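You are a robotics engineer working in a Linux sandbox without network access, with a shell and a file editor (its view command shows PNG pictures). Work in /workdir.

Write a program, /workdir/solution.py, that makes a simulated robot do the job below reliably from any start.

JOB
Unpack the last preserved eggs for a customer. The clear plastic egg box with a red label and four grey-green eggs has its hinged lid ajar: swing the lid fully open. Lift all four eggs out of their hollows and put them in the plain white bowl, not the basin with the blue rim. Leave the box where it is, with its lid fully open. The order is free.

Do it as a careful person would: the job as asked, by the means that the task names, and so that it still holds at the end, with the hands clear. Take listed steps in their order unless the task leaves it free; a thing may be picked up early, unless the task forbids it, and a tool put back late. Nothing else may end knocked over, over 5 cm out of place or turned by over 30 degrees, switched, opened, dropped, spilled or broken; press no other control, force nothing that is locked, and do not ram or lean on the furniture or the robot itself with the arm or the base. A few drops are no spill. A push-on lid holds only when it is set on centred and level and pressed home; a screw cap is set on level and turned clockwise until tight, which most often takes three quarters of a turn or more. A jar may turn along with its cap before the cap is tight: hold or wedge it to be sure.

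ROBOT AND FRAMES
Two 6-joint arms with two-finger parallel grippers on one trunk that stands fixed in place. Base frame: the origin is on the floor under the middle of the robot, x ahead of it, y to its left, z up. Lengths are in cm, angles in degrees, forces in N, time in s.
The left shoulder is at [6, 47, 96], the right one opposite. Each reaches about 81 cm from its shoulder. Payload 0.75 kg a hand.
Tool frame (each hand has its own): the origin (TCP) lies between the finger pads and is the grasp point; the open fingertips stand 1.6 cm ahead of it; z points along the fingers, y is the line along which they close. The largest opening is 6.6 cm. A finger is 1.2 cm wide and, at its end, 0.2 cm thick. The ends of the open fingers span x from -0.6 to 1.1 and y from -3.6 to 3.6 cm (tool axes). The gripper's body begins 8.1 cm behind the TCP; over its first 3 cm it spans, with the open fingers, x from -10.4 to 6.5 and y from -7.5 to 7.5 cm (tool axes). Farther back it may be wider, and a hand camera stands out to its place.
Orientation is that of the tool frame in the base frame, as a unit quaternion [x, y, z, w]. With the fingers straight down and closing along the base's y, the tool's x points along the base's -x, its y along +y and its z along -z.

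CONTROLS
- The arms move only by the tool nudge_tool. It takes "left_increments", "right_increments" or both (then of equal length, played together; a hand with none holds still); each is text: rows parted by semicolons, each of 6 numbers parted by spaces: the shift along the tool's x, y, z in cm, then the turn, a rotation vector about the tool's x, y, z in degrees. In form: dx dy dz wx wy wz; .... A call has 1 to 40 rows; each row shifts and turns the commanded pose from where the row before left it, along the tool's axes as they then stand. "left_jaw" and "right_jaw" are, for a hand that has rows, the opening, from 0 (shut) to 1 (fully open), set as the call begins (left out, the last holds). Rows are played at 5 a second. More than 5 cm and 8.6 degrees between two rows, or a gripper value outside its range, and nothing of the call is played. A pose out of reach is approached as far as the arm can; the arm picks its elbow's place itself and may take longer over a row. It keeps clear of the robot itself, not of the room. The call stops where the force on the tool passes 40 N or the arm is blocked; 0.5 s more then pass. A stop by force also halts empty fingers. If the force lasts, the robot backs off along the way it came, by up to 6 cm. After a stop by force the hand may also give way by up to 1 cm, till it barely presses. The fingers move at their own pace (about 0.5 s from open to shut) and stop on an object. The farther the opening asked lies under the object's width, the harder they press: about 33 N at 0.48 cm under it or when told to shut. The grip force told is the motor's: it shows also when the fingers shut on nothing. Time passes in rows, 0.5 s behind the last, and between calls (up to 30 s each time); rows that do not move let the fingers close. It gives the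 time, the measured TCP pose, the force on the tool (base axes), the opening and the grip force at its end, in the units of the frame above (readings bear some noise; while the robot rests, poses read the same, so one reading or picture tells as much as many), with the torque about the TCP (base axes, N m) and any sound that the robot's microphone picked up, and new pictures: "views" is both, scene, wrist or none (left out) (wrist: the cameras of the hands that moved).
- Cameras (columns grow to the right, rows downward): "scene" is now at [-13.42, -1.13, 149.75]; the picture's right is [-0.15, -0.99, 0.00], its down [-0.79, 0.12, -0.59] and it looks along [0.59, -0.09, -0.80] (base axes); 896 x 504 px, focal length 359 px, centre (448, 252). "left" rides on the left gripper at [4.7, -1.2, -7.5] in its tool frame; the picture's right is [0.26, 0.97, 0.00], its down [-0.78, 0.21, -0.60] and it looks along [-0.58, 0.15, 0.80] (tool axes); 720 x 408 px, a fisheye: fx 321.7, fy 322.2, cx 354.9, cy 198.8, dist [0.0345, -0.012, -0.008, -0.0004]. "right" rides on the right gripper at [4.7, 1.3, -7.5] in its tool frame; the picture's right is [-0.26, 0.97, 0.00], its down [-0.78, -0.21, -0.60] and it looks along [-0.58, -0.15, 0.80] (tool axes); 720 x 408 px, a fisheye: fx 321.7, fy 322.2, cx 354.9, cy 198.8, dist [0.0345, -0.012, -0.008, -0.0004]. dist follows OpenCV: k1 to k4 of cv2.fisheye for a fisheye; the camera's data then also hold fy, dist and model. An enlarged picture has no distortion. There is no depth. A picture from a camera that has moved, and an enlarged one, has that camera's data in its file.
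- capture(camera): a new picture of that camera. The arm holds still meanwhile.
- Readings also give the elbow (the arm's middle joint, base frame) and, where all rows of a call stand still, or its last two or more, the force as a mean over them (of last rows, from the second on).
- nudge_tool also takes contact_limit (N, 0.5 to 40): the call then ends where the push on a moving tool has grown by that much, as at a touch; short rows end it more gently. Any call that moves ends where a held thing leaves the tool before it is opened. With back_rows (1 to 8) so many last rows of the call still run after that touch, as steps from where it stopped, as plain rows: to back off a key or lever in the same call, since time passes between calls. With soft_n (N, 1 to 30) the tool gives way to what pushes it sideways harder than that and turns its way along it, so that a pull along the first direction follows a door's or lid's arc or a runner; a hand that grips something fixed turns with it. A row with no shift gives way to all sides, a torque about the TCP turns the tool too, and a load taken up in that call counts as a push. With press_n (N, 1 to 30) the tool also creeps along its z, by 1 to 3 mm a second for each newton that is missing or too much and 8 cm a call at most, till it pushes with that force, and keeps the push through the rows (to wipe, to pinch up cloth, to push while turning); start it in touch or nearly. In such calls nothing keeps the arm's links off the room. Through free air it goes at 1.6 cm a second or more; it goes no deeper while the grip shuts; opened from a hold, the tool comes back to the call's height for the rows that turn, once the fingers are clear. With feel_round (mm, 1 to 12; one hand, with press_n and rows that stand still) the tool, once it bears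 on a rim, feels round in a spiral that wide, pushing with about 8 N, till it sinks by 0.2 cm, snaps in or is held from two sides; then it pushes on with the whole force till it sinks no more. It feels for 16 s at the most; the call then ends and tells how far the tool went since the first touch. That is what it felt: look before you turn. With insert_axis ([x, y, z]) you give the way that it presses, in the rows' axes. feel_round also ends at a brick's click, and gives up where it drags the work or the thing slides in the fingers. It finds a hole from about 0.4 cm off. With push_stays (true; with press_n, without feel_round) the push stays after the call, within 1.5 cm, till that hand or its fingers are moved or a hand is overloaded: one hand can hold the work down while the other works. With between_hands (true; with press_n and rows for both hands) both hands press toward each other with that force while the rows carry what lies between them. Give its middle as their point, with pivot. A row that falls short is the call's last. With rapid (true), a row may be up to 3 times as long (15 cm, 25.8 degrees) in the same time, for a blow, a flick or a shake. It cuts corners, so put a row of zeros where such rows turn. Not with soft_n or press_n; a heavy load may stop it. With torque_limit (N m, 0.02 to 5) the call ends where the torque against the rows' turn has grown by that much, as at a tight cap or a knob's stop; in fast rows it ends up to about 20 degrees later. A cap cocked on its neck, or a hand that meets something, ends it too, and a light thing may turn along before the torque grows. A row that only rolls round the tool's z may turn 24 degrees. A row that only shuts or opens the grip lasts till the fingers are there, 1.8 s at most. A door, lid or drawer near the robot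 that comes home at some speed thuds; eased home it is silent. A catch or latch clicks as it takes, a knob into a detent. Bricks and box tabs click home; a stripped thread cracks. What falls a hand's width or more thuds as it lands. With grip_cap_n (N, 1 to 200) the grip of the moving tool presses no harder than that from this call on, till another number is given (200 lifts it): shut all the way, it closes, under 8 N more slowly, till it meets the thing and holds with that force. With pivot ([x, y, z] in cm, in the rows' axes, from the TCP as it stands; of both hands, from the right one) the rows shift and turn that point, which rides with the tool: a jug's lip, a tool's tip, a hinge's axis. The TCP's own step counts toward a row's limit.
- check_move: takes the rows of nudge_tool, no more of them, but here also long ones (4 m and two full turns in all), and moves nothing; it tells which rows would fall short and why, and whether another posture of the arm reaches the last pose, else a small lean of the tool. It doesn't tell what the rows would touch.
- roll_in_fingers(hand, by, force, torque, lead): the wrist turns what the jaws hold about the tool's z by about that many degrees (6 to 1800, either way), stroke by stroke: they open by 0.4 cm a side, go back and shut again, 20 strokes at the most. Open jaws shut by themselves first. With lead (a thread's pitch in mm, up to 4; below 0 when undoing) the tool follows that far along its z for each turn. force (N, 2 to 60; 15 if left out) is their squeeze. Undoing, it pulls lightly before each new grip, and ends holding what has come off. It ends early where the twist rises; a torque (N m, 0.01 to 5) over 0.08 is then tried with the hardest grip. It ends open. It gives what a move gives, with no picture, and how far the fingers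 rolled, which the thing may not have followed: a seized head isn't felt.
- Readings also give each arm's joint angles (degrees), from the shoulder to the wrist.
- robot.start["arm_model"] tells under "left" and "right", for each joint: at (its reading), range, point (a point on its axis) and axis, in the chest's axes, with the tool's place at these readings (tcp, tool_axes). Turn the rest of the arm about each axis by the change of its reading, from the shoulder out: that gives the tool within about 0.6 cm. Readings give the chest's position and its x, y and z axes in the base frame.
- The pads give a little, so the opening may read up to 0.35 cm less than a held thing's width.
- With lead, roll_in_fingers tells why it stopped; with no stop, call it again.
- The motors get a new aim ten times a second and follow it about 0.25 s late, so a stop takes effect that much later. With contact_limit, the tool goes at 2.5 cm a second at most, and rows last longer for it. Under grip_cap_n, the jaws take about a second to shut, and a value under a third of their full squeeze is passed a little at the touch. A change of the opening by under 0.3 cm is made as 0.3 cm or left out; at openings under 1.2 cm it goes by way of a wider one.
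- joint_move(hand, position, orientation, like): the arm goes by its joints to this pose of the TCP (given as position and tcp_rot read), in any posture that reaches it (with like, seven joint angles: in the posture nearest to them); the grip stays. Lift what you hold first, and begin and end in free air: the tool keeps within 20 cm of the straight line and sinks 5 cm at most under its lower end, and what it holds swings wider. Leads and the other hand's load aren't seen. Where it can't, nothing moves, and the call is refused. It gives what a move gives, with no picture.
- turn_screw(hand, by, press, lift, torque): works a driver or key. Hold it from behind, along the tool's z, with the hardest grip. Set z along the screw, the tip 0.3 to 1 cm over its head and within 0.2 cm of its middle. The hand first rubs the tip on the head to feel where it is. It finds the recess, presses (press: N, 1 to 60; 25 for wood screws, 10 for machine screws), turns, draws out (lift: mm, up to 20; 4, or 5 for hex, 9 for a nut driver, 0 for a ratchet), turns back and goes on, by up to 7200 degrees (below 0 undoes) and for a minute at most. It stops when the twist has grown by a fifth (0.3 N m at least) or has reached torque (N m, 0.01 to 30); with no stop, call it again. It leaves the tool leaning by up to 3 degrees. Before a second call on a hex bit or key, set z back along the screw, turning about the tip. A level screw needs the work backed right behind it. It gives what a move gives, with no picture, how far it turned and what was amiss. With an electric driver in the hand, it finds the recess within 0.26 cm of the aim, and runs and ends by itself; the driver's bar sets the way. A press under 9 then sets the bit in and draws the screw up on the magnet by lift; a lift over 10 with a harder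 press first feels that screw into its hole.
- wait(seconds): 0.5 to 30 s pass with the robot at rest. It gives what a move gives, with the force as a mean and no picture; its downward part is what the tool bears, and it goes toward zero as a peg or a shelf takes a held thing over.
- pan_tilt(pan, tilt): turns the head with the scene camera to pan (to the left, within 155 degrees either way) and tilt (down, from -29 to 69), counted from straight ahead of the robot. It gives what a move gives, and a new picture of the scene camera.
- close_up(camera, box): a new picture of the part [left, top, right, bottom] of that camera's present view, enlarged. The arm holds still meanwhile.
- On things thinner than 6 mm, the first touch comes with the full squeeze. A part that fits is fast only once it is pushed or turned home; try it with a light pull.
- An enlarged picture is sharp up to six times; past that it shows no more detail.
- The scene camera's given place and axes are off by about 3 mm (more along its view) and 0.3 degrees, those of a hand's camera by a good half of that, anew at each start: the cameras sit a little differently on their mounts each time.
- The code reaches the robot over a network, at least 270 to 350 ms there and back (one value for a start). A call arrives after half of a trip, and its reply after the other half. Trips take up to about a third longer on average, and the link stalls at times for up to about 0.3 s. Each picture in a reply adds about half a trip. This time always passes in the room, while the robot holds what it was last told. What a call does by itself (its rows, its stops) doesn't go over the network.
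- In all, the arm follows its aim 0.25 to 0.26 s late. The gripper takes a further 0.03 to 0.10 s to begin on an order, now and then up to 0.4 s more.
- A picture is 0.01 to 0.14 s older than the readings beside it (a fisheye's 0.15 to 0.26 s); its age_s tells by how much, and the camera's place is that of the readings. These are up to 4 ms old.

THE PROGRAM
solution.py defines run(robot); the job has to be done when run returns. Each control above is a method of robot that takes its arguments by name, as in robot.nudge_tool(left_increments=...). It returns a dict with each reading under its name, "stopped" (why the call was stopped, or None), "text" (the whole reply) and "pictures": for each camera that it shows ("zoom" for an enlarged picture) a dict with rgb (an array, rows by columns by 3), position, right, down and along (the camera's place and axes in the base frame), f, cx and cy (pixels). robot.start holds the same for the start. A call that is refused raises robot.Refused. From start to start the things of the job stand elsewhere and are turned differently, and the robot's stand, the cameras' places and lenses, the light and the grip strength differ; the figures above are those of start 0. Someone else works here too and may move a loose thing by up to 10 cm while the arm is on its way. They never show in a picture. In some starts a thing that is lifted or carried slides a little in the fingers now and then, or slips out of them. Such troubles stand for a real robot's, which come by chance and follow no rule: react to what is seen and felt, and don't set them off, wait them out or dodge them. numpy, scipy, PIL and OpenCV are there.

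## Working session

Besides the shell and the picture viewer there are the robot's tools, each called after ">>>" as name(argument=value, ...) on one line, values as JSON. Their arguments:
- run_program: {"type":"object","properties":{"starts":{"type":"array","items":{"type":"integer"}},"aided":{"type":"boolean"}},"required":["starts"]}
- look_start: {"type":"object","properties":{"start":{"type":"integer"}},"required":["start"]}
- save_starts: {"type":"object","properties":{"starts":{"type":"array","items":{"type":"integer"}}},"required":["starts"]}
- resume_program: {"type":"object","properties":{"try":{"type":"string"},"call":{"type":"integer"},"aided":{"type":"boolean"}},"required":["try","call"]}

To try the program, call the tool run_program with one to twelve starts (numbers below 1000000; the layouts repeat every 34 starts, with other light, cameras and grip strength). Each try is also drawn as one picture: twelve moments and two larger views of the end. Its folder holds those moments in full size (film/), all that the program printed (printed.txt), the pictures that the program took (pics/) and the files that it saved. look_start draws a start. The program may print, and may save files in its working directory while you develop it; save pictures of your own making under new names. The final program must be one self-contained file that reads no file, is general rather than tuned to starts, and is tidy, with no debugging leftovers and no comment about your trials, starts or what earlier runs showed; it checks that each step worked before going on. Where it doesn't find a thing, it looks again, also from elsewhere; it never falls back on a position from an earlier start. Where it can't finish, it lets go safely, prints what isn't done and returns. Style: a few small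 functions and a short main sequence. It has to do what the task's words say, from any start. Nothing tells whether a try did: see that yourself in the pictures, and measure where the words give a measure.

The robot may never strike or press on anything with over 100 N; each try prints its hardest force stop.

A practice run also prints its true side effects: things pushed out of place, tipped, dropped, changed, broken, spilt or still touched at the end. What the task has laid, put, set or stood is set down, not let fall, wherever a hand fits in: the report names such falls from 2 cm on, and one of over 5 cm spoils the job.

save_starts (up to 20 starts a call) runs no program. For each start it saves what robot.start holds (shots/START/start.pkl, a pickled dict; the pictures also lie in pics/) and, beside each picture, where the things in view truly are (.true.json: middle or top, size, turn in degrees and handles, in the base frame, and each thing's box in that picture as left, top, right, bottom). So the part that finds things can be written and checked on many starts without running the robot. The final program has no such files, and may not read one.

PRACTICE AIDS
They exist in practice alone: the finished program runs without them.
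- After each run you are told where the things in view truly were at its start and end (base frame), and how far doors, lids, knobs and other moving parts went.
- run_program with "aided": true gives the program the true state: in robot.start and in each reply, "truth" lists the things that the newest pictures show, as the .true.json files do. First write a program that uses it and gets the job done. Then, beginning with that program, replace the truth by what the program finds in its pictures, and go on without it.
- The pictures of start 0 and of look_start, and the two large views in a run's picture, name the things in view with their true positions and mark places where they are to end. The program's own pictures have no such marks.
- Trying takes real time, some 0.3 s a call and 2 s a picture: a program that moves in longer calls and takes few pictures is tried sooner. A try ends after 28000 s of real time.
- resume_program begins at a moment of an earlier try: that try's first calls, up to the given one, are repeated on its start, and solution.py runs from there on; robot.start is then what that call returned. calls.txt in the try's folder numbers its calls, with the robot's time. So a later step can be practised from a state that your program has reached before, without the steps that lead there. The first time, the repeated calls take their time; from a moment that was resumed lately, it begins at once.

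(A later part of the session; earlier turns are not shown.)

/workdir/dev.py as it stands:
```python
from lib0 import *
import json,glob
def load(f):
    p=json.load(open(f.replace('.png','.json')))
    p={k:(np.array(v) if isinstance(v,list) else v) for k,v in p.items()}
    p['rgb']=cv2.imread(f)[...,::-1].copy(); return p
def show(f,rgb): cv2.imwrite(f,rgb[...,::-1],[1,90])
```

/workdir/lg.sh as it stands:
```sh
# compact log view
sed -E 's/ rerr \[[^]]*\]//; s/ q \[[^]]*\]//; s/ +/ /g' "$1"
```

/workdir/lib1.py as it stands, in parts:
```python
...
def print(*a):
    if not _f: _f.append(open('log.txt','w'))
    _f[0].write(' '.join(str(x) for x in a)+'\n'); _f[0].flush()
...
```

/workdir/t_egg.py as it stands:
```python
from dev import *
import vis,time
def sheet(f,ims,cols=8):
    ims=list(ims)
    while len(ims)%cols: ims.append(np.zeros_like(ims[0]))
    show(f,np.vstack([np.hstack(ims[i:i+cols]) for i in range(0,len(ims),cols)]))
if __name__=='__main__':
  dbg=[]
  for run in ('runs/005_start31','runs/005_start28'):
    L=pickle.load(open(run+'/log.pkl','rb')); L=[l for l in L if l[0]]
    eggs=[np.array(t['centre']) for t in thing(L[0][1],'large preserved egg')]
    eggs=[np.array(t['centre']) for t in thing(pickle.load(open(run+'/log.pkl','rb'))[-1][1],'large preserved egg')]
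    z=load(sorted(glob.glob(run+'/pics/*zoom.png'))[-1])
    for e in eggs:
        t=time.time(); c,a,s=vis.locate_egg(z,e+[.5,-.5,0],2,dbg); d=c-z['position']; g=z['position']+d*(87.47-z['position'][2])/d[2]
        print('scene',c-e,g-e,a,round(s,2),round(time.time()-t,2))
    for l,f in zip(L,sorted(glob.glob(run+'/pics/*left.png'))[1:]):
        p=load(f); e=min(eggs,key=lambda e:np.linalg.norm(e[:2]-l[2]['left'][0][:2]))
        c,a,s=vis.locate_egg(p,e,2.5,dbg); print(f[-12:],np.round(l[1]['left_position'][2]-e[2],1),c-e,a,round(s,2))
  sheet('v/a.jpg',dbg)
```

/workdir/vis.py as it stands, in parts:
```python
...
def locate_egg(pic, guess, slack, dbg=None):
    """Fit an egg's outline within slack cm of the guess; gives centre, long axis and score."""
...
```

View /workdir/runs/006_start31/film.png

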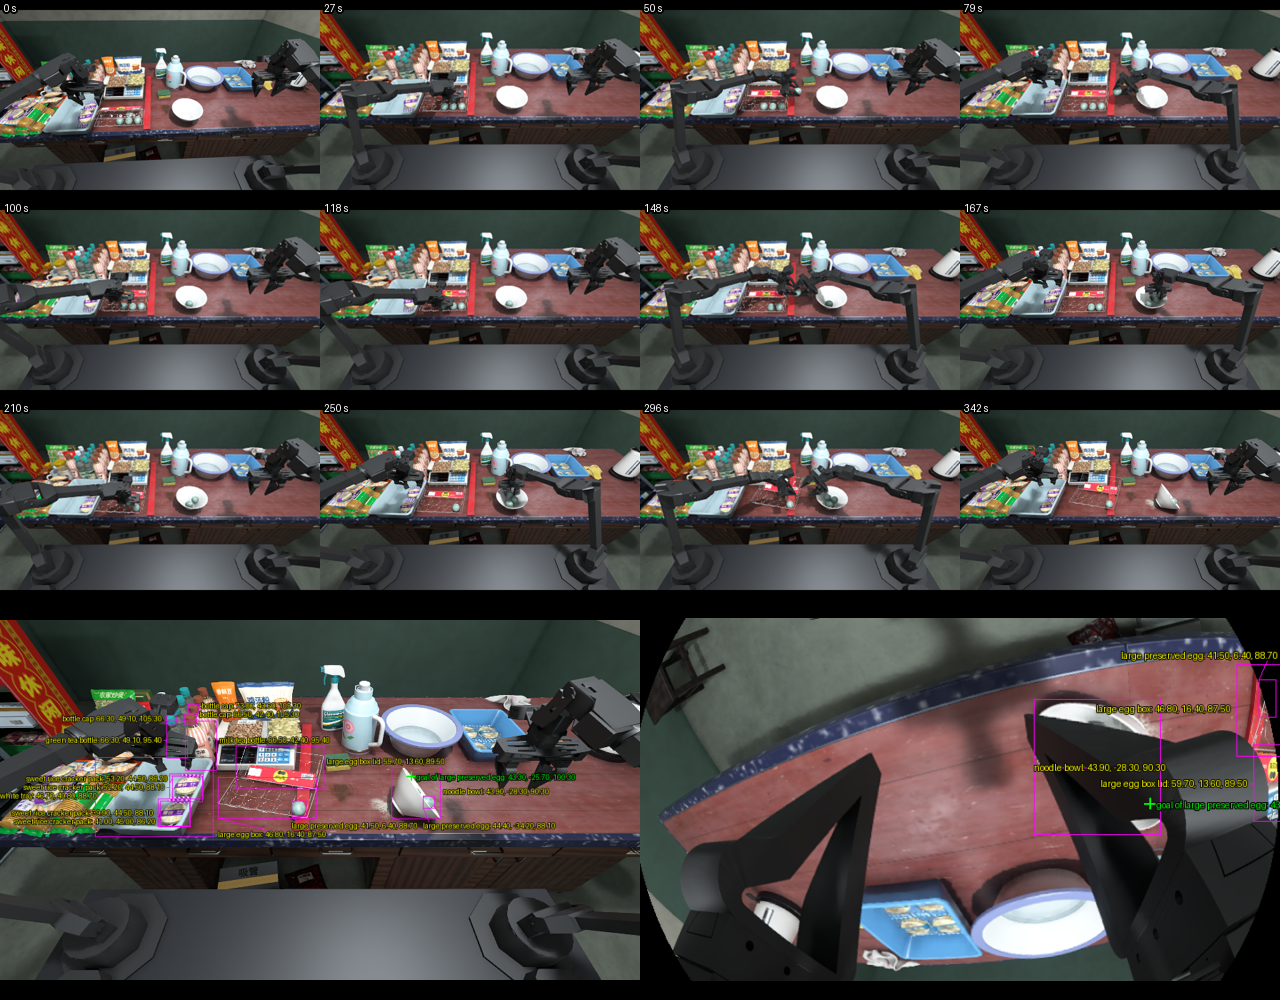

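```bash
cd /workdir && bash lg.sh runs/006_start31/log.txt | head -150 | cut -c1-220
```

```text
 right t 1.3 cmd [ 28. -42. 112.] err [ 0.25 -0.01 -0.04] F [10.6, 1.7, 8.7] w 6.61 0.0 
 left t 6.4 cmd [33.88 27.9 93.5 ] err [-0. 0.22 0.25] F [-6.0, 8.4, 3.2] w 0.0 26.2 
 left t 13.6 cmd [57. 27.9 88.69] err [ 0.2 -0.21 0.62] F [1.8, -1.6, 6.6] w 0.0 26.0 
 left t 15.9 cmd [ 46.35 27.9 103.3 ] err [ 0.34 0.14 -1.46] F [2.1, -0.7, -7.8] w 0.0 25.5 
EGG 0 [46.4 16.5 87.5]
 left t 18.3 cmd [44.03 16.5 95.04] err [ 0.09 -0.13 0.64] F [-0.6, -0.9, 5.5] w 6.58 0.1 
 see [45.68 17.53 86.04] tool [1.92 1.22 9.57] 0.7
 sh left t 21.0 cmd [44.2 17.69 90.12] err [ 0.19 -0.14 0.65] F [1.0, -1.6, 6.5] w 5.28 0.1 
 see [47.26 18.23 85.58] tool [-0.87 0.7 5.86] 0.53
 sh left t 23.4 cmd [46.31 18.38 87.95] err [-0.08 0.1 0.17] F [-11.1, 8.2, 1.8] w 5.28 0.0 
 sh left t 24.6 cmd [46.58 18.14 88.44] err [ 0.08 -0. 0.22] F [-11.3, 9.9, 0.0] w 5.28 0.1 
 sh left t 25.9 cmd [46.42 18.24 88.39] err [ 0.25 -0.11 0.26] F [-1.6, 1.6, 3.5] w 5.28 0.1 
 sh left t 27.1 cmd [46.25 18.35 88.35] err [ 0.27 -0.08 0.11] F [4.8, -4.1, 3.5] w 5.28 0.0 
 see [47.37 18.47 86.05] tool [0.04 0.19 2.55] 0.64
 sh left t 28.8 cmd [46.71 18.55 88.03] err [ 0.1 -0.09 0.4 ] F [-4.2, 2.3, 4.2] w 5.28 0.0 
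 sh left t 30.1 cmd [46.87 18.55 87.75] err [ 0.08 -0.03 0.33] F [-4.7, 2.8, 4.0] w 5.28 0.1 
 see [47.33 18.48 86.14] tool [ 0.32 -0.04 1.95] 0.65
 sh left t 32.1 cmd [47.26 18.51 86.78] err [-0.03 0.07 0.37] F [-9.9, 7.3, 5.3] w 5.28 0.0 
 sh left t 33.3 cmd [47.37 18.42 86.74] err [0.02 0.06 0.39] F [-11.8, 9.2, 4.3] w 5.28 0.1 
 final [48.14 18.63 85.91] tool [-0.29 0.15 1.41] 0.63
 TRUTH lid [170.0] box [([43.6, 21.8, 86.4], -90.0, 0)] eggs [([40.7, 21.8, 87.5], 0), ([40.8, 16.3, 87.5], 0), ([40.8, 10.9, 87.5], 0), ([46.7, 16.7, 87.5], 0)]
grip left t 41.1 cmd [47.37 18.42 86.74] err [0.13 0.03 0.26] F [-4.2, 3.1, 3.4] w 4.27 8.3 
lift left t 43.5 cmd [47.37 18.42 93.74] err [-0.04 0.26 -1.95] F [1.6, 0.3, -10.1] w 4.2 8.0 
 inhand [ 0.6 0.01 -0.3 ] 0.82
present left t 49.7 cmd [44.49 1.41 99.32] err [ 0.05 0.1 -0.03] F [-14.7, 9.8, -0.2] w 4.2 8.3 
 inhand [ 0.77 0.02 -0.35] 0.27
 right t 54.2 cmd [ 44.86 -4.64 103.68] err [-0.09 -0.39 -0.59] F [-14.6, -10.9, -1.6] w 6.61 0.0 
 see [44.35 1.27 98.8 ] tool [0.39 0.27 7.62] 0.78
 sh right t 56.6 cmd [ 44.76 -2.28 102.29] err [ 0.03 -0.37 -0.59] F [-14.4, -12.7, -2.7] w 6.61 0.1 
 sh right t 57.8 cmd [ 44.64 -2.31 102.29] err [ 0.15 -0.23 -0.56] F [-2.8, -2.8, 2.4] w 6.61 0.0 
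 sh right t 59.0 cmd [ 44.52 -2.45 102.26] err [ 0.26 -0.08 -0.61] F [8.3, 5.3, 4.1] w 6.61 0.0 
 sh right t 60.2 cmd [ 44.4 -2.59 102.26] err [ 0.29 0.03 -0.79] F [10.0, 6.3, 4.6] w 6.61 0.0 
 see [44.53 1.22 98.52] tool [ 0.14 -0.14 4.79] 0.81
 sh right t 62.4 cmd [ 44.55 -0.91 100.85] err [ 0.06 -0.4 -0.66] F [-14.2, -12.9, -1.3] w 6.61 0.1 
 sh right t 63.6 cmd [ 44.78 -0.48 100.72] err [ 0.1 -0.39 -0.7 ] F [-15.7, -13.4, -2.0] w 6.61 0.0 
 see [44.39 0.77 98.68] tool [ 0.49 -0.12 2.12] 0.76
 sh right t 65.5 cmd [44.59 0.84 99.61] err [ 0.07 -0.36 -0.76] F [-14.7, -13.3, -1.2] w 6.61 0.0 
 final [44.4 0.68 98.6 ] tool [ 0.25 -0.08 0.32] 0.79
 TRUTH lid [170.0] box [([43.6, 22.2, 86.4], -90.0, 0)] eggs [([40.7, 22.2, 87.5], 0), ([40.6, 16.7, 87.5], 0), ([40.8, 11.4, 87.5], 0), ([43.4, 1.2, 97.9], 31)]
take right t 70.0 cmd [44.59 0.84 99.61] err [ 0.11 -0.24 -0.7 ] F [-5.1, -5.2, 1.5] w 4.55 7.9 
give left t 71.6 cmd [44.49 1.41 99.32] err [ 0.21 0.12 -0.2 ] F [-7.6, 5.5, -1.8] w 6.61 0.0 
 left t 73.8 cmd [ 44.49 9.6 105.05] err [ 0.5 -0.21 -1.4 ] F [16.6, -10.0, -1.0] w 6.61 0.0 
 inhand [ 0.29 -0.28 0.31] 0.87
 left t 78.6 cmd [ 37.5 33.9 108.4] err [ 0.18 -0.19 -0.85] F [1.9, -0.5, -7.3] w 6.61 0.0 
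 right t 82.3 cmd [ 44.2 -17.8 97. ] err [ 0.15 -0.08 -1.21] F [15.4, 11.8, 3.5] w 4.48 7.8 
 inhand [ 0.17 -0.4 0.3 ] 0.89
 right t 84.7 cmd [ 44.2 -17.8 93. ] err [ 0.14 -0.1 0.02] F [4.1, 3.6, 5.0] w 4.48 7.6 
lower right t 88.6 cmd [ 44.2 -17.8 87.5] err [ 0. -0.29 1.76] F [-12.1, -10.1, -4.6] w 4.44 9.6 stopped in row 16 (right hand): the force on the tool changed by as much as was asked; the commanded pose now lies on the r
 TRUTH lid [170.0] box [([43.6, 22.2, 86.4], -90.0, 0)] eggs [([40.7, 22.2, 87.5], 0), ([40.6, 16.7, 87.5], 0), ([40.8, 11.4, 87.5], 0), ([44.0, -18.0, 89.2], 84)]
time_s: 88.6 left_position: [37.74, 33.78, 107.91] left_tcp_rot: [0.001, 0.986, 0.001, 0.169] left_contact_force: [2.1, -1.0, 3.3] left_wrist_torque: [0.26, 0.31, 0.02] left_width: 6.61 left_grasp_force: 0.1 left_joint a
open right t 91.2 cmd [ 44.2 -18.09 89.26] err [ 0. -0.01 0.15] F [-9.2, -8.0, -2.1] w 5.77 0.0 
 right t 93.7 cmd [ 44.2 -17.8 101. ] err [ 0.15 0.01 -1.47] F [-1.6, -3.1, -9.7] w 5.77 0.0 
 right t 96.8 cmd [ 28. -42. 112.] err [0.44 0.28 0.28] F [10.5, 2.9, 7.6] w 5.77 0.2 
 TRUTH lid [170.0] box [([43.6, 22.2, 86.4], -90.0, 0)] eggs [([40.7, 22.2, 87.5], 0), ([40.6, 16.7, 87.5], 0), ([40.8, 11.4, 87.5], 0), ([42.4, -18.9, 88.1], 66)]
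EGG 1 [40.6 21.9 87.5]
 left t 99.7 cmd [38.23 21.9 95.04] err [ 0.07 -0.09 -0.03] F [0.4, -1.1, 5.8] w 6.61 0.0 
 see [39.88 23.32 86.32] tool [1.48 1.52 8.7 ] 0.9
 sh left t 102.3 cmd [38.46 23.42 91.08] err [ 0.13 -0.16 -0.05] F [0.0, -0.4, 6.5] w 5.39 0.1 
 see [40.47 23.63 86.56] tool [-0.23 0.37 4.85] 0.83
 sh left t 104.3 cmd [39.61 23.79 89.64] err [ 0. -0.11 -0.16] F [-2.9, 1.0, 4.9] w 5.39 0.1 
 sh left t 105.6 cmd [39.73 23.73 89.64] err [-0.06 0.04 -0.26] F [-5.4, 3.4, 3.2] w 5.39 0.0 
 sh left t 106.8 cmd [39.8 23.59 89.64] err [-0.12 0.19 -0.32] F [-6.6, 5.5, 3.0] w 5.39 0.1 
 sh left t 108.0 cmd [39.85 23.44 89.64] err [-0.05 0.21 -0.42] F [-9.8, 8.3, 1.4] w 5.39 0.2 
 see [40.83 23.68 86.53] tool [-0.07 0.01 2.88] 0.79
 sh left t 109.8 cmd [40.51 23.46 89.04] err [-0.26 0.17 -0.4 ] F [-9.5, 6.5, 1.8] w 5.39 0.0 
 sh left t 111.0 cmd [40.72 23.49 89.02] err [-0.23 0.18 -0.44] F [-9.8, 6.7, 2.2] w 5.39 0.1 
 see [40.81 23.62 86.64] tool [ 0.34 -0.07 1.93] 0.76
 sh left t 112.9 cmd [41.07 23.43 88.05] err [-0.09 -0.04 0.16] F [-11.7, 8.5, 10.1] w 5.35 0.0 
 sh left t 114.2 cmd [40.93 23.65 87.45] err [ 0.18 -0.25 0.52] F [-3.4, -1.0, 17.6] w 5.39 0.0 
 sh left t 115.4 cmd [40.66 23.86 87.09] err [ 0.45 -0.42 0.88] F [0.5, -4.9, 20.6] w 5.39 0.1 
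 sh left t 116.7 cmd [40.39 24.03 86.73] err [ 0.69 -0.56 1.27] F [1.0, -5.7, 24.3] w 5.42 0.5 
 final [41.11 23.76 86.55] tool [0.51 0.31 1.36] 0.66
 TRUTH lid [170.0] box [([43.7, 22.1, 86.4], -90.0, 0)] eggs [([40.7, 22.2, 87.4], 0), ([40.9, 16.2, 87.5], 6), ([40.8, 11.3, 87.4], 0), ([42.4, -18.9, 88.1], 66)]
grip left t 124.5 cmd [40.39 24.03 86.73] err [ 0.68 -0.54 1.28] F [-1.8, -2.4, 21.2] w 5.35 8.2 
lift left t 126.9 cmd [40.39 24.03 93.73] err [-0.15 0.19 -1.91] F [1.5, -1.8, -9.8] w 4.38 10.1 
 inhand [1.15 0.05 2.25] 0.93
present left t 133.0 cmd [ 44.45 3.18 101.24] err [-0.02 0.07 -0.98] F [-15.0, 9.4, -1.6] w 4.38 9.0 
 inhand [1.41 0.07 2.21] 0.39
 right t 137.5 cmd [ 44.79 -4.59 102.64] err [-0.09 -0.16 0.29] F [-14.0, -11.7, -2.0] w 6.54 0.0 
 see [44.35 1.26 97.92] tool [ 0.35 -0.57 7.81] 0.88
 sh right t 139.7 cmd [ 44.74 -2.56 100.48] err [-0.06 -0.14 0.26] F [-13.9, -11.7, -1.5] w 6.54 0.0 
 see [44.46 1.25 97.62] tool [ 0.22 -0.23 5.03] 0.92
 sh right t 141.8 cmd [44.83 -0.72 98.87] err [ 0.01 -0.15 0.22] F [-13.0, -10.3, -0.1] w 6.54 0.0 
 see [44.46 1.07 97.56] tool [ 0.38 -0.12 2.47] 0.87
 sh right t 144.0 cmd [44.75 0.89 97.57] err [-0.08 -0.18 0.22] F [-14.7, -13.1, -0.7] w 6.54 0.1 
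 final [44.49 0.92 97.53] tool [ 0.18 -0.09 0.33] 0.87
 TRUTH lid [170.0] box [([42.8, 23.4, 86.4], -90.0, 0)] eggs [([43.5, 1.7, 96.7], 34), ([40.1, 17.5, 87.5], 1), ([40.1, 12.6, 87.5], 0), ([42.4, -18.9, 88.1], 66)]
take right t 148.5 cmd [44.75 0.89 97.57] err [-0.02 -0.08 0.26] F [-7.9, -7.0, 0.6] w 4.51 8.2 
give left t 150.1 cmd [ 44.45 3.18 101.24] err [ 0.11 0.04 -0.96] F [-7.3, 3.0, 0.4] w 6.58 0.1 
 left t 152.3 cmd [ 44.45 11.38 106.97] err [ 0.55 -0.44 -2.11] F [15.8, -9.1, -0.8] w 6.58 0.0 
 inhand [ 0.22 -0.24 0.3 ] 0.93
 left t 156.8 cmd [ 37.5 33.9 108.4] err [ 0.34 -0.3 -1.44] F [2.2, -1.6, -7.1] w 6.58 0.1 
 right t 160.8 cmd [ 44.2 -23.3 97. ] err [0.13 0.24 0.05] F [11.2, 7.0, 3.8] w 4.48 9.3 
 inhand [ 0.21 -0.37 0.42] 0.77
 right t 163.2 cmd [ 44.2 -23.3 93. ] err [0.1 0.22 0.98] F [2.5, 2.1, 6.0] w 4.48 8.4 
lower right t 166.8 cmd [ 44.2 -23.3 87.5] err [0.17 0.41 3.31] F [-5.8, -3.6, -2.6] w 4.44 8.6 stopped in row 14 (right hand): the force on the tool changed by as much as was asked; the commanded pose now lies on the ro
 TRUTH lid [170.0] box [([42.8, 23.4, 86.4], -90.0, 0)] eggs [([44.2, -22.9, 90.4], 89), ([40.1, 17.5, 87.5], 1), ([40.1, 12.6, 87.5], 0), ([42.4, -18.9, 88.1], 67)]
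time_s: 166.8 left_position: [37.88, 33.68, 107.29] left_tcp_rot: [0.003, 0.987, 0.004, 0.162] left_contact_force: [-0.8, -0.9, 1.2] left_wrist_torque: [0.18, 0.21, 0.07] left_width: 6.58 left_grasp_force: 0.0 left_joint
open right t 169.3 cmd [ 44.37 -22.89 90.81] err [0.05 0.11 0.32] F [-0.7, 2.0, 2.3] w 5.74 0.1 
 right t 171.6 cmd [ 44.2 -23.3 101. ] err [-0.06 -0.07 -1.3 ] F [-1.9, -0.2, -9.1] w 5.77 0.0 
 right t 174.5 cmd [ 28. -42. 112.] err [0.2 0.15 0.11] F [9.2, 2.3, 7.4] w 5.77 0.0 
 TRUTH lid [170.0] box [([42.8, 23.4, 86.4], -90.0, 0)] eggs [([44.3, -22.6, 89.6], 100), ([40.1, 17.5, 87.5], 1), ([40.1, 12.6, 87.5], 0), ([41.9, -18.8, 88.2], 78)]
EGG 2 [40.7 16.5 87.5]
 left t 177.9 cmd [38.33 16.5 95.04] err [ 0.06 -0.25 -0.8 ] F [0.6, -1.4, 6.2] w 6.58 0.2 
 see [39.14 18.82 86.45] tool [1.86 2.55 7.61] 0.91
 sh left t 180.5 cmd [37.81 19.06 91.99] err [-0.05 -0.13 -1.8 ] F [7.1, -8.9, -0.2] w 5.39 0.0 
 sh left t 181.9 cmd [37.91 18.94 92.99] err [-0.15 0.11 -2.56] F [0.1, -0.6, -9.5] w 5.39 0.0 
 sh left t 183.2 cmd [38.02 18.7 93.75] err [-0.1 0.2 -2.72] F [1.3, -1.1, -10.1] w 5.39 0.1 
 sh left t 184.4 cmd [37.97 18.61 93.75] err [-0.08 0.27 -2.65] F [1.7, -0.5, -9.9] w 5.39 0.0 
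 see [39.57 18.96 86.62] tool [-0.23 -0.1 4.78] 0.83
 sh left t 186.4 cmd [39.04 18.57 92.33] err [-0.19 0.15 -1.18] F [-10.4, 9.0, 0.9] w 5.39 0.2 
 sh left t 187.8 cmd [39.14 18.69 90.86] err [ 0.02 -0.23 -0.53] F [0.3, -2.9, 8.8] w 5.35 0.1 
 sh left t 189.1 cmd [38.94 19.07 90.21] err [ 0.01 -0.21 -0.74] F [0.3, -1.6, 6.1] w 5.39 0.1 
 see [39.94 18.97 86.57] tool [0.01 0.1 3.06] 0.77
 sh left t 191.0 cmd [39.58 19.17 89.41] err [-0.16 -0.06 -0.92] F [-4.7, 3.2, 4.2] w 5.39 0.1 
 sh left t 192.2 cmd [39.75 19.03 89.41] err [-0.27 0.09 -1.12] F [-9.0, 9.0, 1.8] w 5.39 0.0 
 sh left t 193.5 cmd [39.86 18.87 89.41] err [-0.19 0.04 -1.12] F [-9.5, 8.6, -0.2] w 5.39 0.1 
 see [40.35 19. 86.42] tool [-0.05 0.08 1.99] 0.63
 sh left t 195.5 cmd [40.58 18.96 88.51] err [-0.21 -0.14 -0.52] F [-10.9, 7.3, 10.9] w 5.39 0.3 
 sh left t 196.7 cmd [40.61 19.13 87.9 ] err [ 0.12 -0.39 -0.22] F [-1.6, -1.4, 13.2] w 5.32 0.0 
 sh left t 197.9 cmd [40.28 19.39 87.61] err [ 0.47 -0.6 0.01] F [7.0, -9.5, 15.0] w 5.28 0.1 
 sh left t 199.1 cmd [39.93 19.59 87.38] err [ 0.75 -0.72 0.28] F [11.2, -11.7, 15.2] w 5.28 0.1 
 final [41.75 19.11 86.2 ] tool [-0.48 0.27 1.74] 0.59
 TRUTH lid [170.0] box [([43.6, 23.1, 86.4], -90.0, 0)] eggs [([44.3, -22.6, 89.6], 100), ([40.8, 17.3, 87.4], 0), ([41.0, 11.7, 87.5], 37), ([41.9, -18.8, 88.2], 78)]
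grip left t 207.0 cmd [39.93 19.59 87.38] err [ 0.3 -0.42 -0.31] F [1.8, -3.5, 11.5] w 4.44 9.5 
lift left t 209.9 cmd [39.93 19.59 94.38] err [-0.24 0.17 -2.81] F [2.2, -2.1, -9.5] w 4.3 9.7 
 inhand [-0.19 0.12 0.39] 0.75
present left t 216.1 cmd [44.38 2.43 99.06] err [-0.04 -0.05 -1.67] F [-12.6, 8.3, -0.6] w 4.3 9.5 
 inhand [-0.01 0.13 0.28] 0.2
 right t 220.6 cmd [ 44.77 -4.74 102.04] err [ 0. -0.34 0.19] F [-15.2, -10.3, -1.9] w 6.54 0.0 
 see [44.14 1.1 97.22] tool [ 0.67 -0.51 7.94] 0.94
 sh right t 222.9 cmd [44.41 -2.55 99.87] err [-0.03 -0.38 0.25] F [-13.8, -11.5, -1.5] w 6.54 0.2 
 see [44.19 0.92 97.03] tool [ 0.21 -0.27 4.93] 0.9
 sh right t 225.1 cmd [44.52 -0.82 98.29] err [-0.02 -0.36 0.23] F [-14.3, -12.0, -0.4] w 6.54 0.0 
 see [44.22 0.78 96.9 ] tool [ 0.28 -0.18 2.54] 0.88
 sh right t 227.3 cmd [44.54 0.82 96.9 ] err [-0. -0.39 0.16] F [-14.4, -14.1, 0.9] w 6.54 0.1 
 final [44.22 0.61 96.82] tool [ 0.32 -0.09 0.29] 0.86
 TRUTH lid [170.0] box [([42.6, 24.7, 86.4], -93.0, 0)] eggs [([44.3, -22.6, 89.6], 100), ([43.1, 1.2, 96.2], 22), ([39.6, 14.5, 87.6], 55), ([41.9, -18.8, 88.2], 78)]
take right t 231.7 cmd [44.54 0.82 96.9 ] err [ 0.07 -0.27 0.23] F [-2.1, -3.7, 2.2] w 4.51 9.2 
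give left t 233.4 cmd [44.38 2.43 99.06] err [ 0.09 -0.09 -1.68] F [-8.5, 5.1, 0.6] w 6.61 0.1 
 left t 235.6 cmd [ 44.38 10.62 104.8 ] err [ 0.48 -0.45 -2.94] F [15.6, -9.5, -0.6] w 6.61 0.0 
 inhand [ 0.36 -0.25 0.29] 0.96
 left t 240.2 cmd [ 37.5 33.9 108.4] err [ 0.46 -0.43 -2.08] F [3.6, -1.0, -7.4] w 6.61 0.0 
 right t 243.8 cmd [ 48.2 -19.8 97. ] err [0.05 0.04 0.57] F [6.5, 4.9, 5.7] w 4.48 9.1 
 inhand [ 0.37 -0.41 0.41] 0.83
 right t 246.3 cmd [ 48.2 -19.8 93. ] err [0.15 0.08 0.86] F [4.3, 2.4, 6.6] w 4.48 8.5 
lower right t 249.8 cmd [ 48.2 -19.8 87.5] err [-0.1 0.12 3.36] F [-15.3, -8.6, -4.6] w 4.44 9.4 stopped in row 13 (right hand): the force on the tool changed by as much as was asked; the commanded pose now lies on the r
 TRUTH lid [170.0] box [([42.6, 24.7, 86.4], -93.0, 0)] eggs [([44.2, -22.5, 89.5], 104), ([47.6, -19.6, 90.8], 78), ([39.6, 14.5, 87.6], 55), ([42.0, -18.7, 88.2], 79)]
time_s: 249.8 left_position: [37.95, 33.54, 106.63] left_tcp_rot: [0.003, 0.988, 0.01, 0.156] left_contact_force: [0.0, -1.0, 0.4] left_wrist_torque: [0.2, 0.14, 0.07] left_width: 6.61 left_grasp_force: 0.1 left_joint an
open right t 252.5 cmd [ 48.1 -19.68 90.86] err [-0.01 -0.11 0.08] F [-14.8, -8.0, -3.2] w 5.84 0.2 
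```

```bash
cd /workdir && cat truecam.py; cat runs/006_start31/calls.txt | head -40 | cut -c1-150; ls runs/006_start31/pics | grep png | tr '\n' ' '
```

```text
from dev import *
import vis
from scipy.optimize import least_squares
from scipy.ndimage import gaussian_filter as gf, binary_erosion
def moved(pic,x,c):
    R=Rot.from_rotvec(np.radians(x[:3])).as_matrix(); q=dict(pic)
    q['position']=c+x[3:]+R@(pic['position']-c)
    for k in('right','down','along'): q[k]=R@pic[k]
    return q
from scipy.ndimage import map_coordinates as mc
def smp(im,px): return np.stack([mc(im[...,k],[px[...,1],px[...,0]],order=1,mode='constant') for k in range(3)],-1)
class Map:
    def __init__(s,zoom,piv,eggs):
        d=[]
        for e in eggs:
            c,_,sc=vis.locate_egg(zoom,np.array(e,float),1.5); v=c-zoom['position']; d.append(zoom['position']+v*(87.47-zoom['position'][2])/v[2]-[e[0],e[1],87.47])
        zoom=dict(zoom); zoom['position']=zoom['position']-np.mean(d,0); piv=np.array(piv,float)
        def grid(o,a,b,la,lb):
            A,B=np.meshgrid(np.arange(*la,.08),np.arange(*lb,.08)); return o+A[...,None]*np.array(a)+B[...,None]*np.array(b)
        u=np.array([.985,0,.174]); n=np.array([.174,0,-.985])
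        s.P=[grid(piv+2.8*n,u,[0,1,0],(3.2,7.8),(-12,12)),
             grid(piv+[14.65,0,1.85],[.923,0,.385],[0,1,0],(-1.2,4.5),(-11.5,11)),
             grid(piv+[0,0,-.05],[1,0,0],[0,1,0],(-13.6,-12.2),(3,15.2)),grid(piv+[0,0,-.05],[1,0,0],[0,1,0],(-13.6,0),(13.9,15.2)),grid(piv+[0,0,-.05],[1,0,0],[0,1,0],(-13.6,0),(-15.2,-13.9))]
        s.T=[smp(zoom['rgb'].astype(float),vis.project(zoom,P)) for P in s.P]
    def fit(s,pic,tcp,x0=None):
        im=pic['rgb'].astype(float); ok=(gf(im.max(-1),1.5)>42).astype(float); ok=binary_erosion(ok>0,iterations=4).astype(float)
        def band(I,M,sg):
            I=I[...,1]; a=gf(I*M,sg)/(gf(M,sg)+1e-3); b=gf(I*M,3*sg)/(gf(M,3*sg)+1e-3); d=(a-b)*M; return d/(np.sqrt((d**2).sum()/(M.sum()+1))+3)
        def res(x,sg,Ms):
            q=moved(pic,x,tcp); out=[]
            for P,T,M in zip(s.P,s.T,Ms):
                I=smp(im,vis.project(q,P)); out.append((band(I,M,sg)-band(T,M,sg))[::2,::2].ravel())
            return np.r_[np.concatenate(out),x[3:]*.5]
        best=None
        for x in x0:
            x=np.array(x,float)
            for sg in (10,5,2.5,1.5):
                q=moved(pic,x,tcp); Ms=[]
                for P in s.P:
                    px=vis.project(q,P); Ms.append(mc(ok,[px[...,1],px[...,0]],order=0))
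                r=least_squares(res,x,args=(sg,Ms),diff_step=None,x_scale=[1,1,1,.3,.3,.3],max_nfev=12,loss='soft_l1'); x=r.x
            c=(r.fun**2).sum()/sum(M[::2,::2].sum() for M in Ms)
            if best is None or c<best[1]: best=(x,c)
        return best
def toolpose(pic,side='left'):
    m=pickle.load(open('shots/0/start.pkl','rb')); return m
if __name__=='__main__':
    M=Map(load('runs/005_start31/pics/015_zoom.png'),[49.8,21.9,87.8],[[40.5,21.9,87.5],[40.6,16.4,87.5],[40.6,11.0,87.5],[46.4,16.5,87.5]])
    for fs in (sorted(glob.glob('runs/005_start31/pics/*left.png'))[1:7],sorted(glob.glob('runs/006_start31/pics/*left.png'))[1:7]):
      x=np.array([2,-4,0,.3,0,0])
      for f in fs:
        p=load(f); A=np.stack([p['right'],p['down'],p['along']],1); B=np.array([[0.26,0.97,0],[-.78,.21,-.6],[-.58,.15,.8]]).T
        tcp=p['position']-A@B.T@np.array([4.7,-1.27,-7.5])
        x,c=M.fit(p,tcp,[x,[2,-4,0,.3,0,0],[-3,2,0,-1,-1,1]]); print(f[-24:],tcp,x,round(c,2),flush=True)
1 1.3 s nudge_tool
2 2.7 s pan_tilt
3 6.4 s nudge_tool
4 13.6 s nudge_tool
5 15.9 s nudge_tool
6 18.3 s nudge_tool
7 18.6 s capture
8 21.0 s nudge_tool
9 21.3 s capture
10 23.4 s nudge_tool
11 24.6 s nudge_tool
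12 25.9 s nudge_tool
13 27.1 s nudge_tool
14 27.4 s capture
15 28.8 s nudge_tool
16 30.1 s nudge_tool
17 30.4 s capture
18 32.1 s nudge_tool
19 33.3 s nudge_tool
20 33.6 s capture
21 34.1 s close_up
22 41.1 s nudge_tool
23 43.5 s nudge_tool
24 43.9 s capture
25 49.7 s nudge_tool
26 50.0 s capture
27 54.2 s nudge_tool
28 54.5 s capture
29 56.6 s nudge_tool
30 57.8 s nudge_tool
31 59.0 s nudge_tool
32 60.2 s nudge_tool
33 60.5 s capture
34 62.4 s nudge_tool
35 63.6 s nudge_tool
36 63.9 s capture
37 65.5 s nudge_tool
38 65.9 s capture
39 66.4 s close_up
40 70.0 s nudge_tool
000_left.png 000_right.png 000_scene.png 002_scene.png 008_left.png 011_left.png 017_left.png 020_left.png 024_left.png 025_zoom.png 029_left.png 032_left.png 034_right.png 040_right.png 044_right.png 046_right.png 047_zoom.png 052_right.png 055_right.png 055_scene.png 056_right.png 058_right.png 058_scene.png 059_zoom.png 061_right.png 064_zoom.png 067_left.png 069_left.png 075_left.png 078_left.png 084_left.png 085_zoom.png 090_left.png 093_left.png 095_right.png 097_right.png 100_right.png 102_right.png 103_zoom.png 108_right.png 111_right.png 111_scene.png 112_right.png 114_right.png 114_scene.png 115_zoom.png 117_right.png 119_zoom.png 122_left.png 127_left.png 132_left.png 136_left.png 142_left.png 143_zoom.png 147_left.png 149_left.png 151_right.png 154_right.png 156_right.png 158_right.png 159_zoom.png 164_right.png 166_right.png 166_scene.png 167_right.png 169_right.png 169_scene.png 170_zoom.png 172_right.png 174_zoom.png 176_left.png 181_left.png 184_left.png 187_left.png 191_left.png 192_zoom.png 196_left.png 198_left.png 201_right.png 206_right.png 208_right.png 210_right.png 211_zoom.png 216_right.png 218_right.png 218_scene.png 219_right.png 221_right.png 221_scene.png 222_zoom.png 224_right.png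 226_zoom.png 
```

```bash
cd /workdir && R=runs/006_start31/pics; python3 - <<'E'
import cv2,numpy as np
R='runs/006_start31/pics/'
ims=[]
for n in ('008','011','017','020','024','029','067','069','075'):
    im=cv2.imread(R+n+'_left.png')[0:340,190:530]
    im=(255*(im/255.)**0.55).astype(np.uint8)
    im=cv2.resize(im,(520,520),interpolation=cv2.INTER_CUBIC); cv2.putText(im,n,(3,14),0,.5,(0,255,255)); ims.append(im)
cv2.imwrite('v/a.jpg',np.vstack([np.hstack(ims[i:i+3]) for i in (0,3,6)]),[1,92])
E
```

```text
(no output)
```

View /workdir/v/a.jpg

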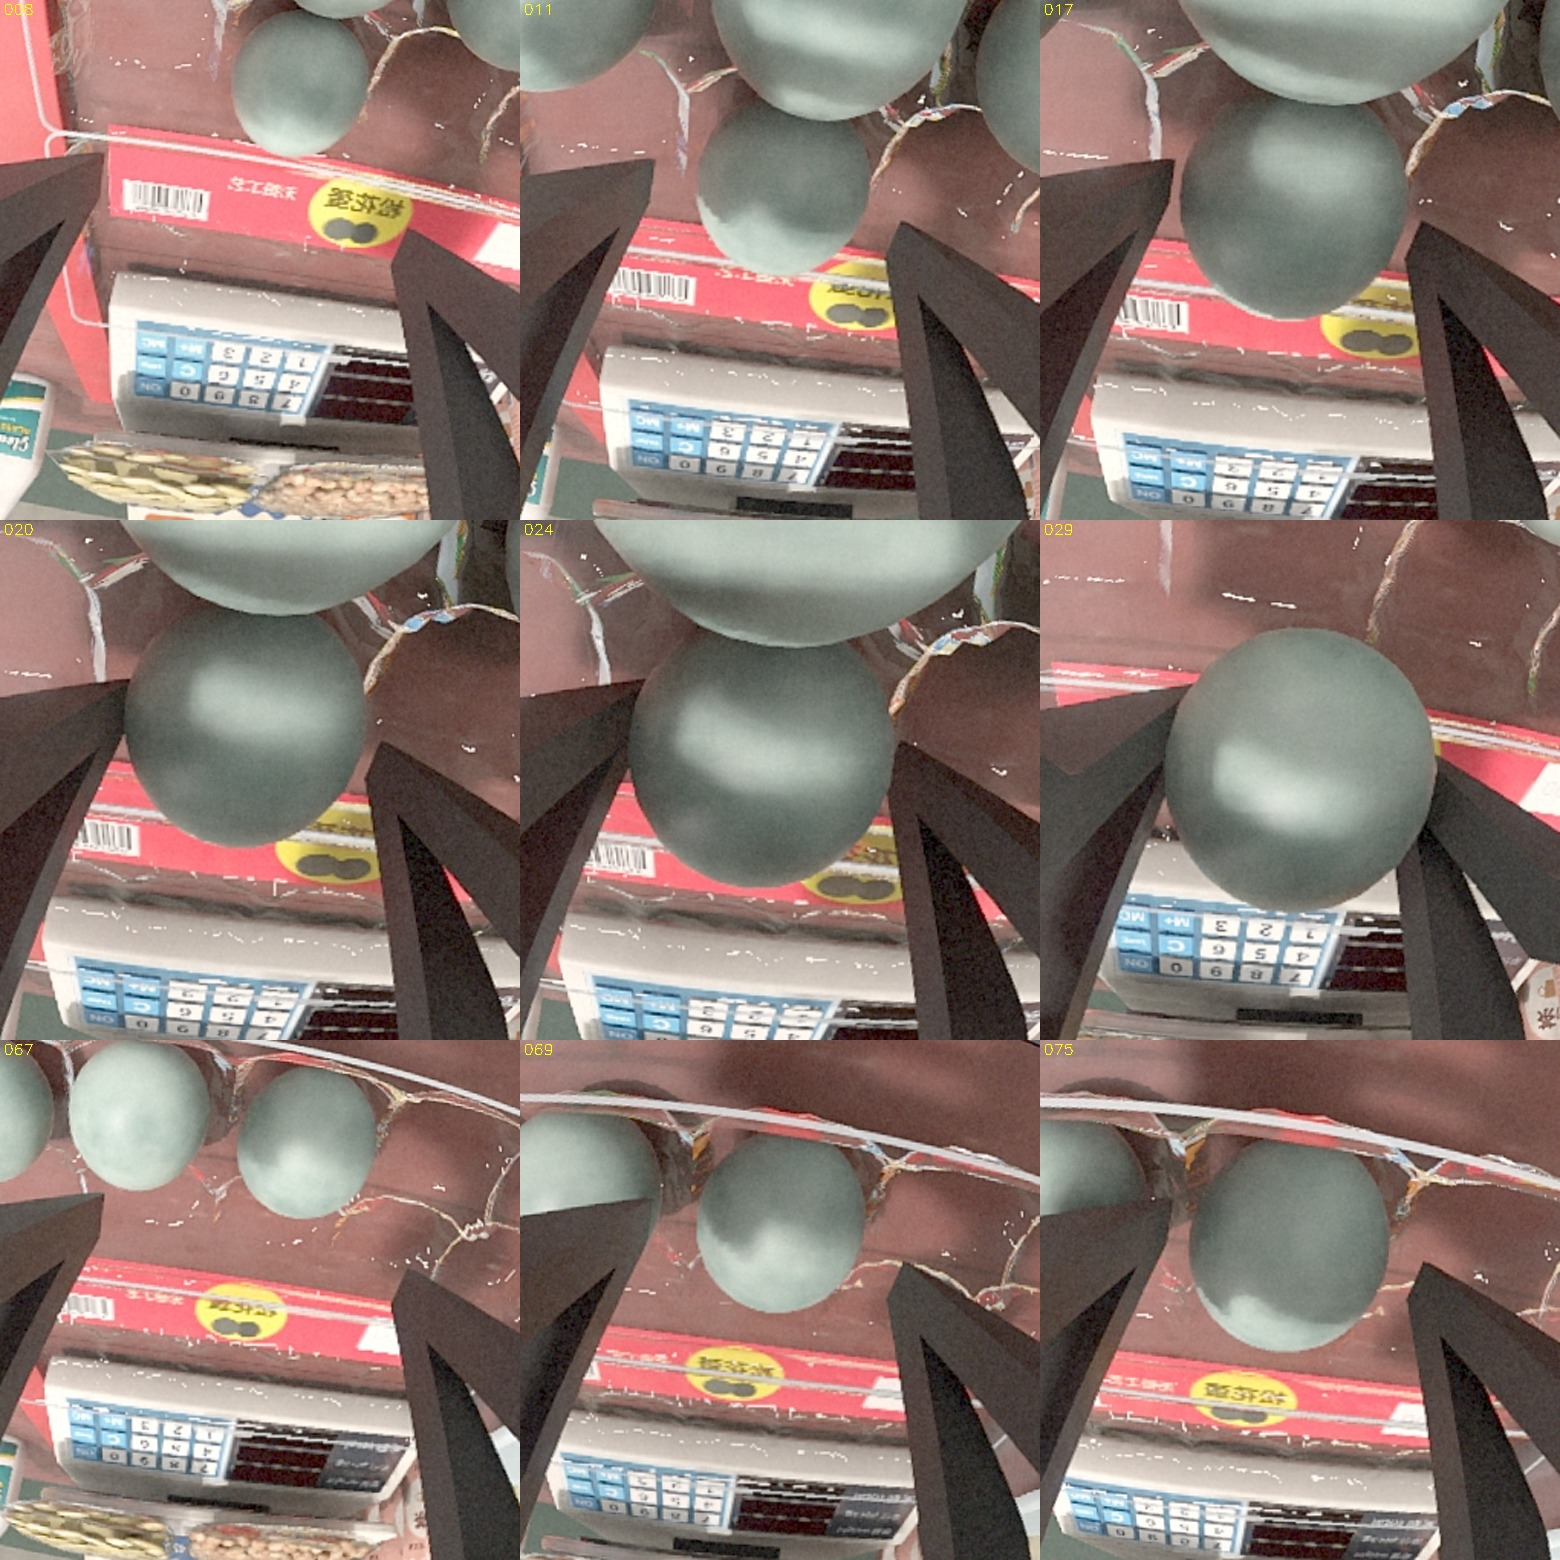

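```bash
cd /workdir && python3 - <<'E'
from dev import *
import vis
from t_egg import sheet
R='runs/006_start31/pics/'
dbg=[]
B=np.array([[0.26,0.97,0],[-.78,.21,-.6],[-.58,.15,.8]]).T
for n,g in (('008',[46.4,16.5,87.5]),('011',[45.68,17.53,86.04]),('017',[47.26,18.23,85.58]),('020',[47.37,18.47,86.05]),('024',[47.33,18.48,86.14]),('024',[46.9,18.48,87.]),('067',[40.6,21.9,87.5]),('069',[39.88,23.32,86.32]),('075',[40.47,23.63,86.56]),('078',[40.83,23.68,86.53]),('084',[40.81,23.62,86.64]),('084',[40.5,23.62,87.1])):
    p=load(R+n+'_left.png'); c,a,s=vis.locate_egg(p,np.array(g),1.2 if n not in('008','067') else 2.5,dbg); print(n,c,np.linalg.norm(c-p['position']),s)
print({k:v for k,v in p.items() if k!='rgb'})
sheet('v/a.jpg',[cv2.resize((255*(d/255)**.6).astype(np.uint8),None,fx=1.7,fy=1.7) for d in dbg],4)
E
```

```text
008 [45.68 17.53 86.04] 17.368005655640697 0.7048938293370983
011 [47.3  18.22 85.58] 14.494723780062508 0.5328329199490434
017 [47.28 18.44 86.11] 10.99985896475735 0.6264122206778401
020 [47.33 18.49 86.14] 10.433771731403287 0.6532038592727165
024 [48.16 18.64 85.89] 10.267398480541063 0.6395145225188674
024 [48.14 18.63 85.86] 10.268154488976379 0.6564294894748286
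067 [39.88 23.32 86.32] 16.65895962961494 0.8964112095670076
069 [40.46 23.63 86.56] 13.326460865840614 0.8291855571522138
075 [40.83 23.68 86.53] 11.407180383525489 0.7866501652218257
078 [40.81 23.62 86.65] 10.384048957655624 0.7592291936285114
084 [41.1  23.76 86.56] 9.823698273235978 0.657950513849545
084 [41.14 23.77 86.51] 9.88745721962091 0.6645000904245466
{'position': array([33.96, 22.42, 93.17]), 'right': array([-0.22,  0.97, -0.11]), 'down': array([0.5 , 0.21, 0.84]), 'along': array([ 0.83,  0.13, -0.53]), 'f': 321.7, 'cx': 354.9, 'cy': 198.8, 'fy': 322.2, 'dist': array([ 0.03, -0.01, -0.01, -0.  ]), 'model': 'fisheye', 'age_s': 0.235}
```

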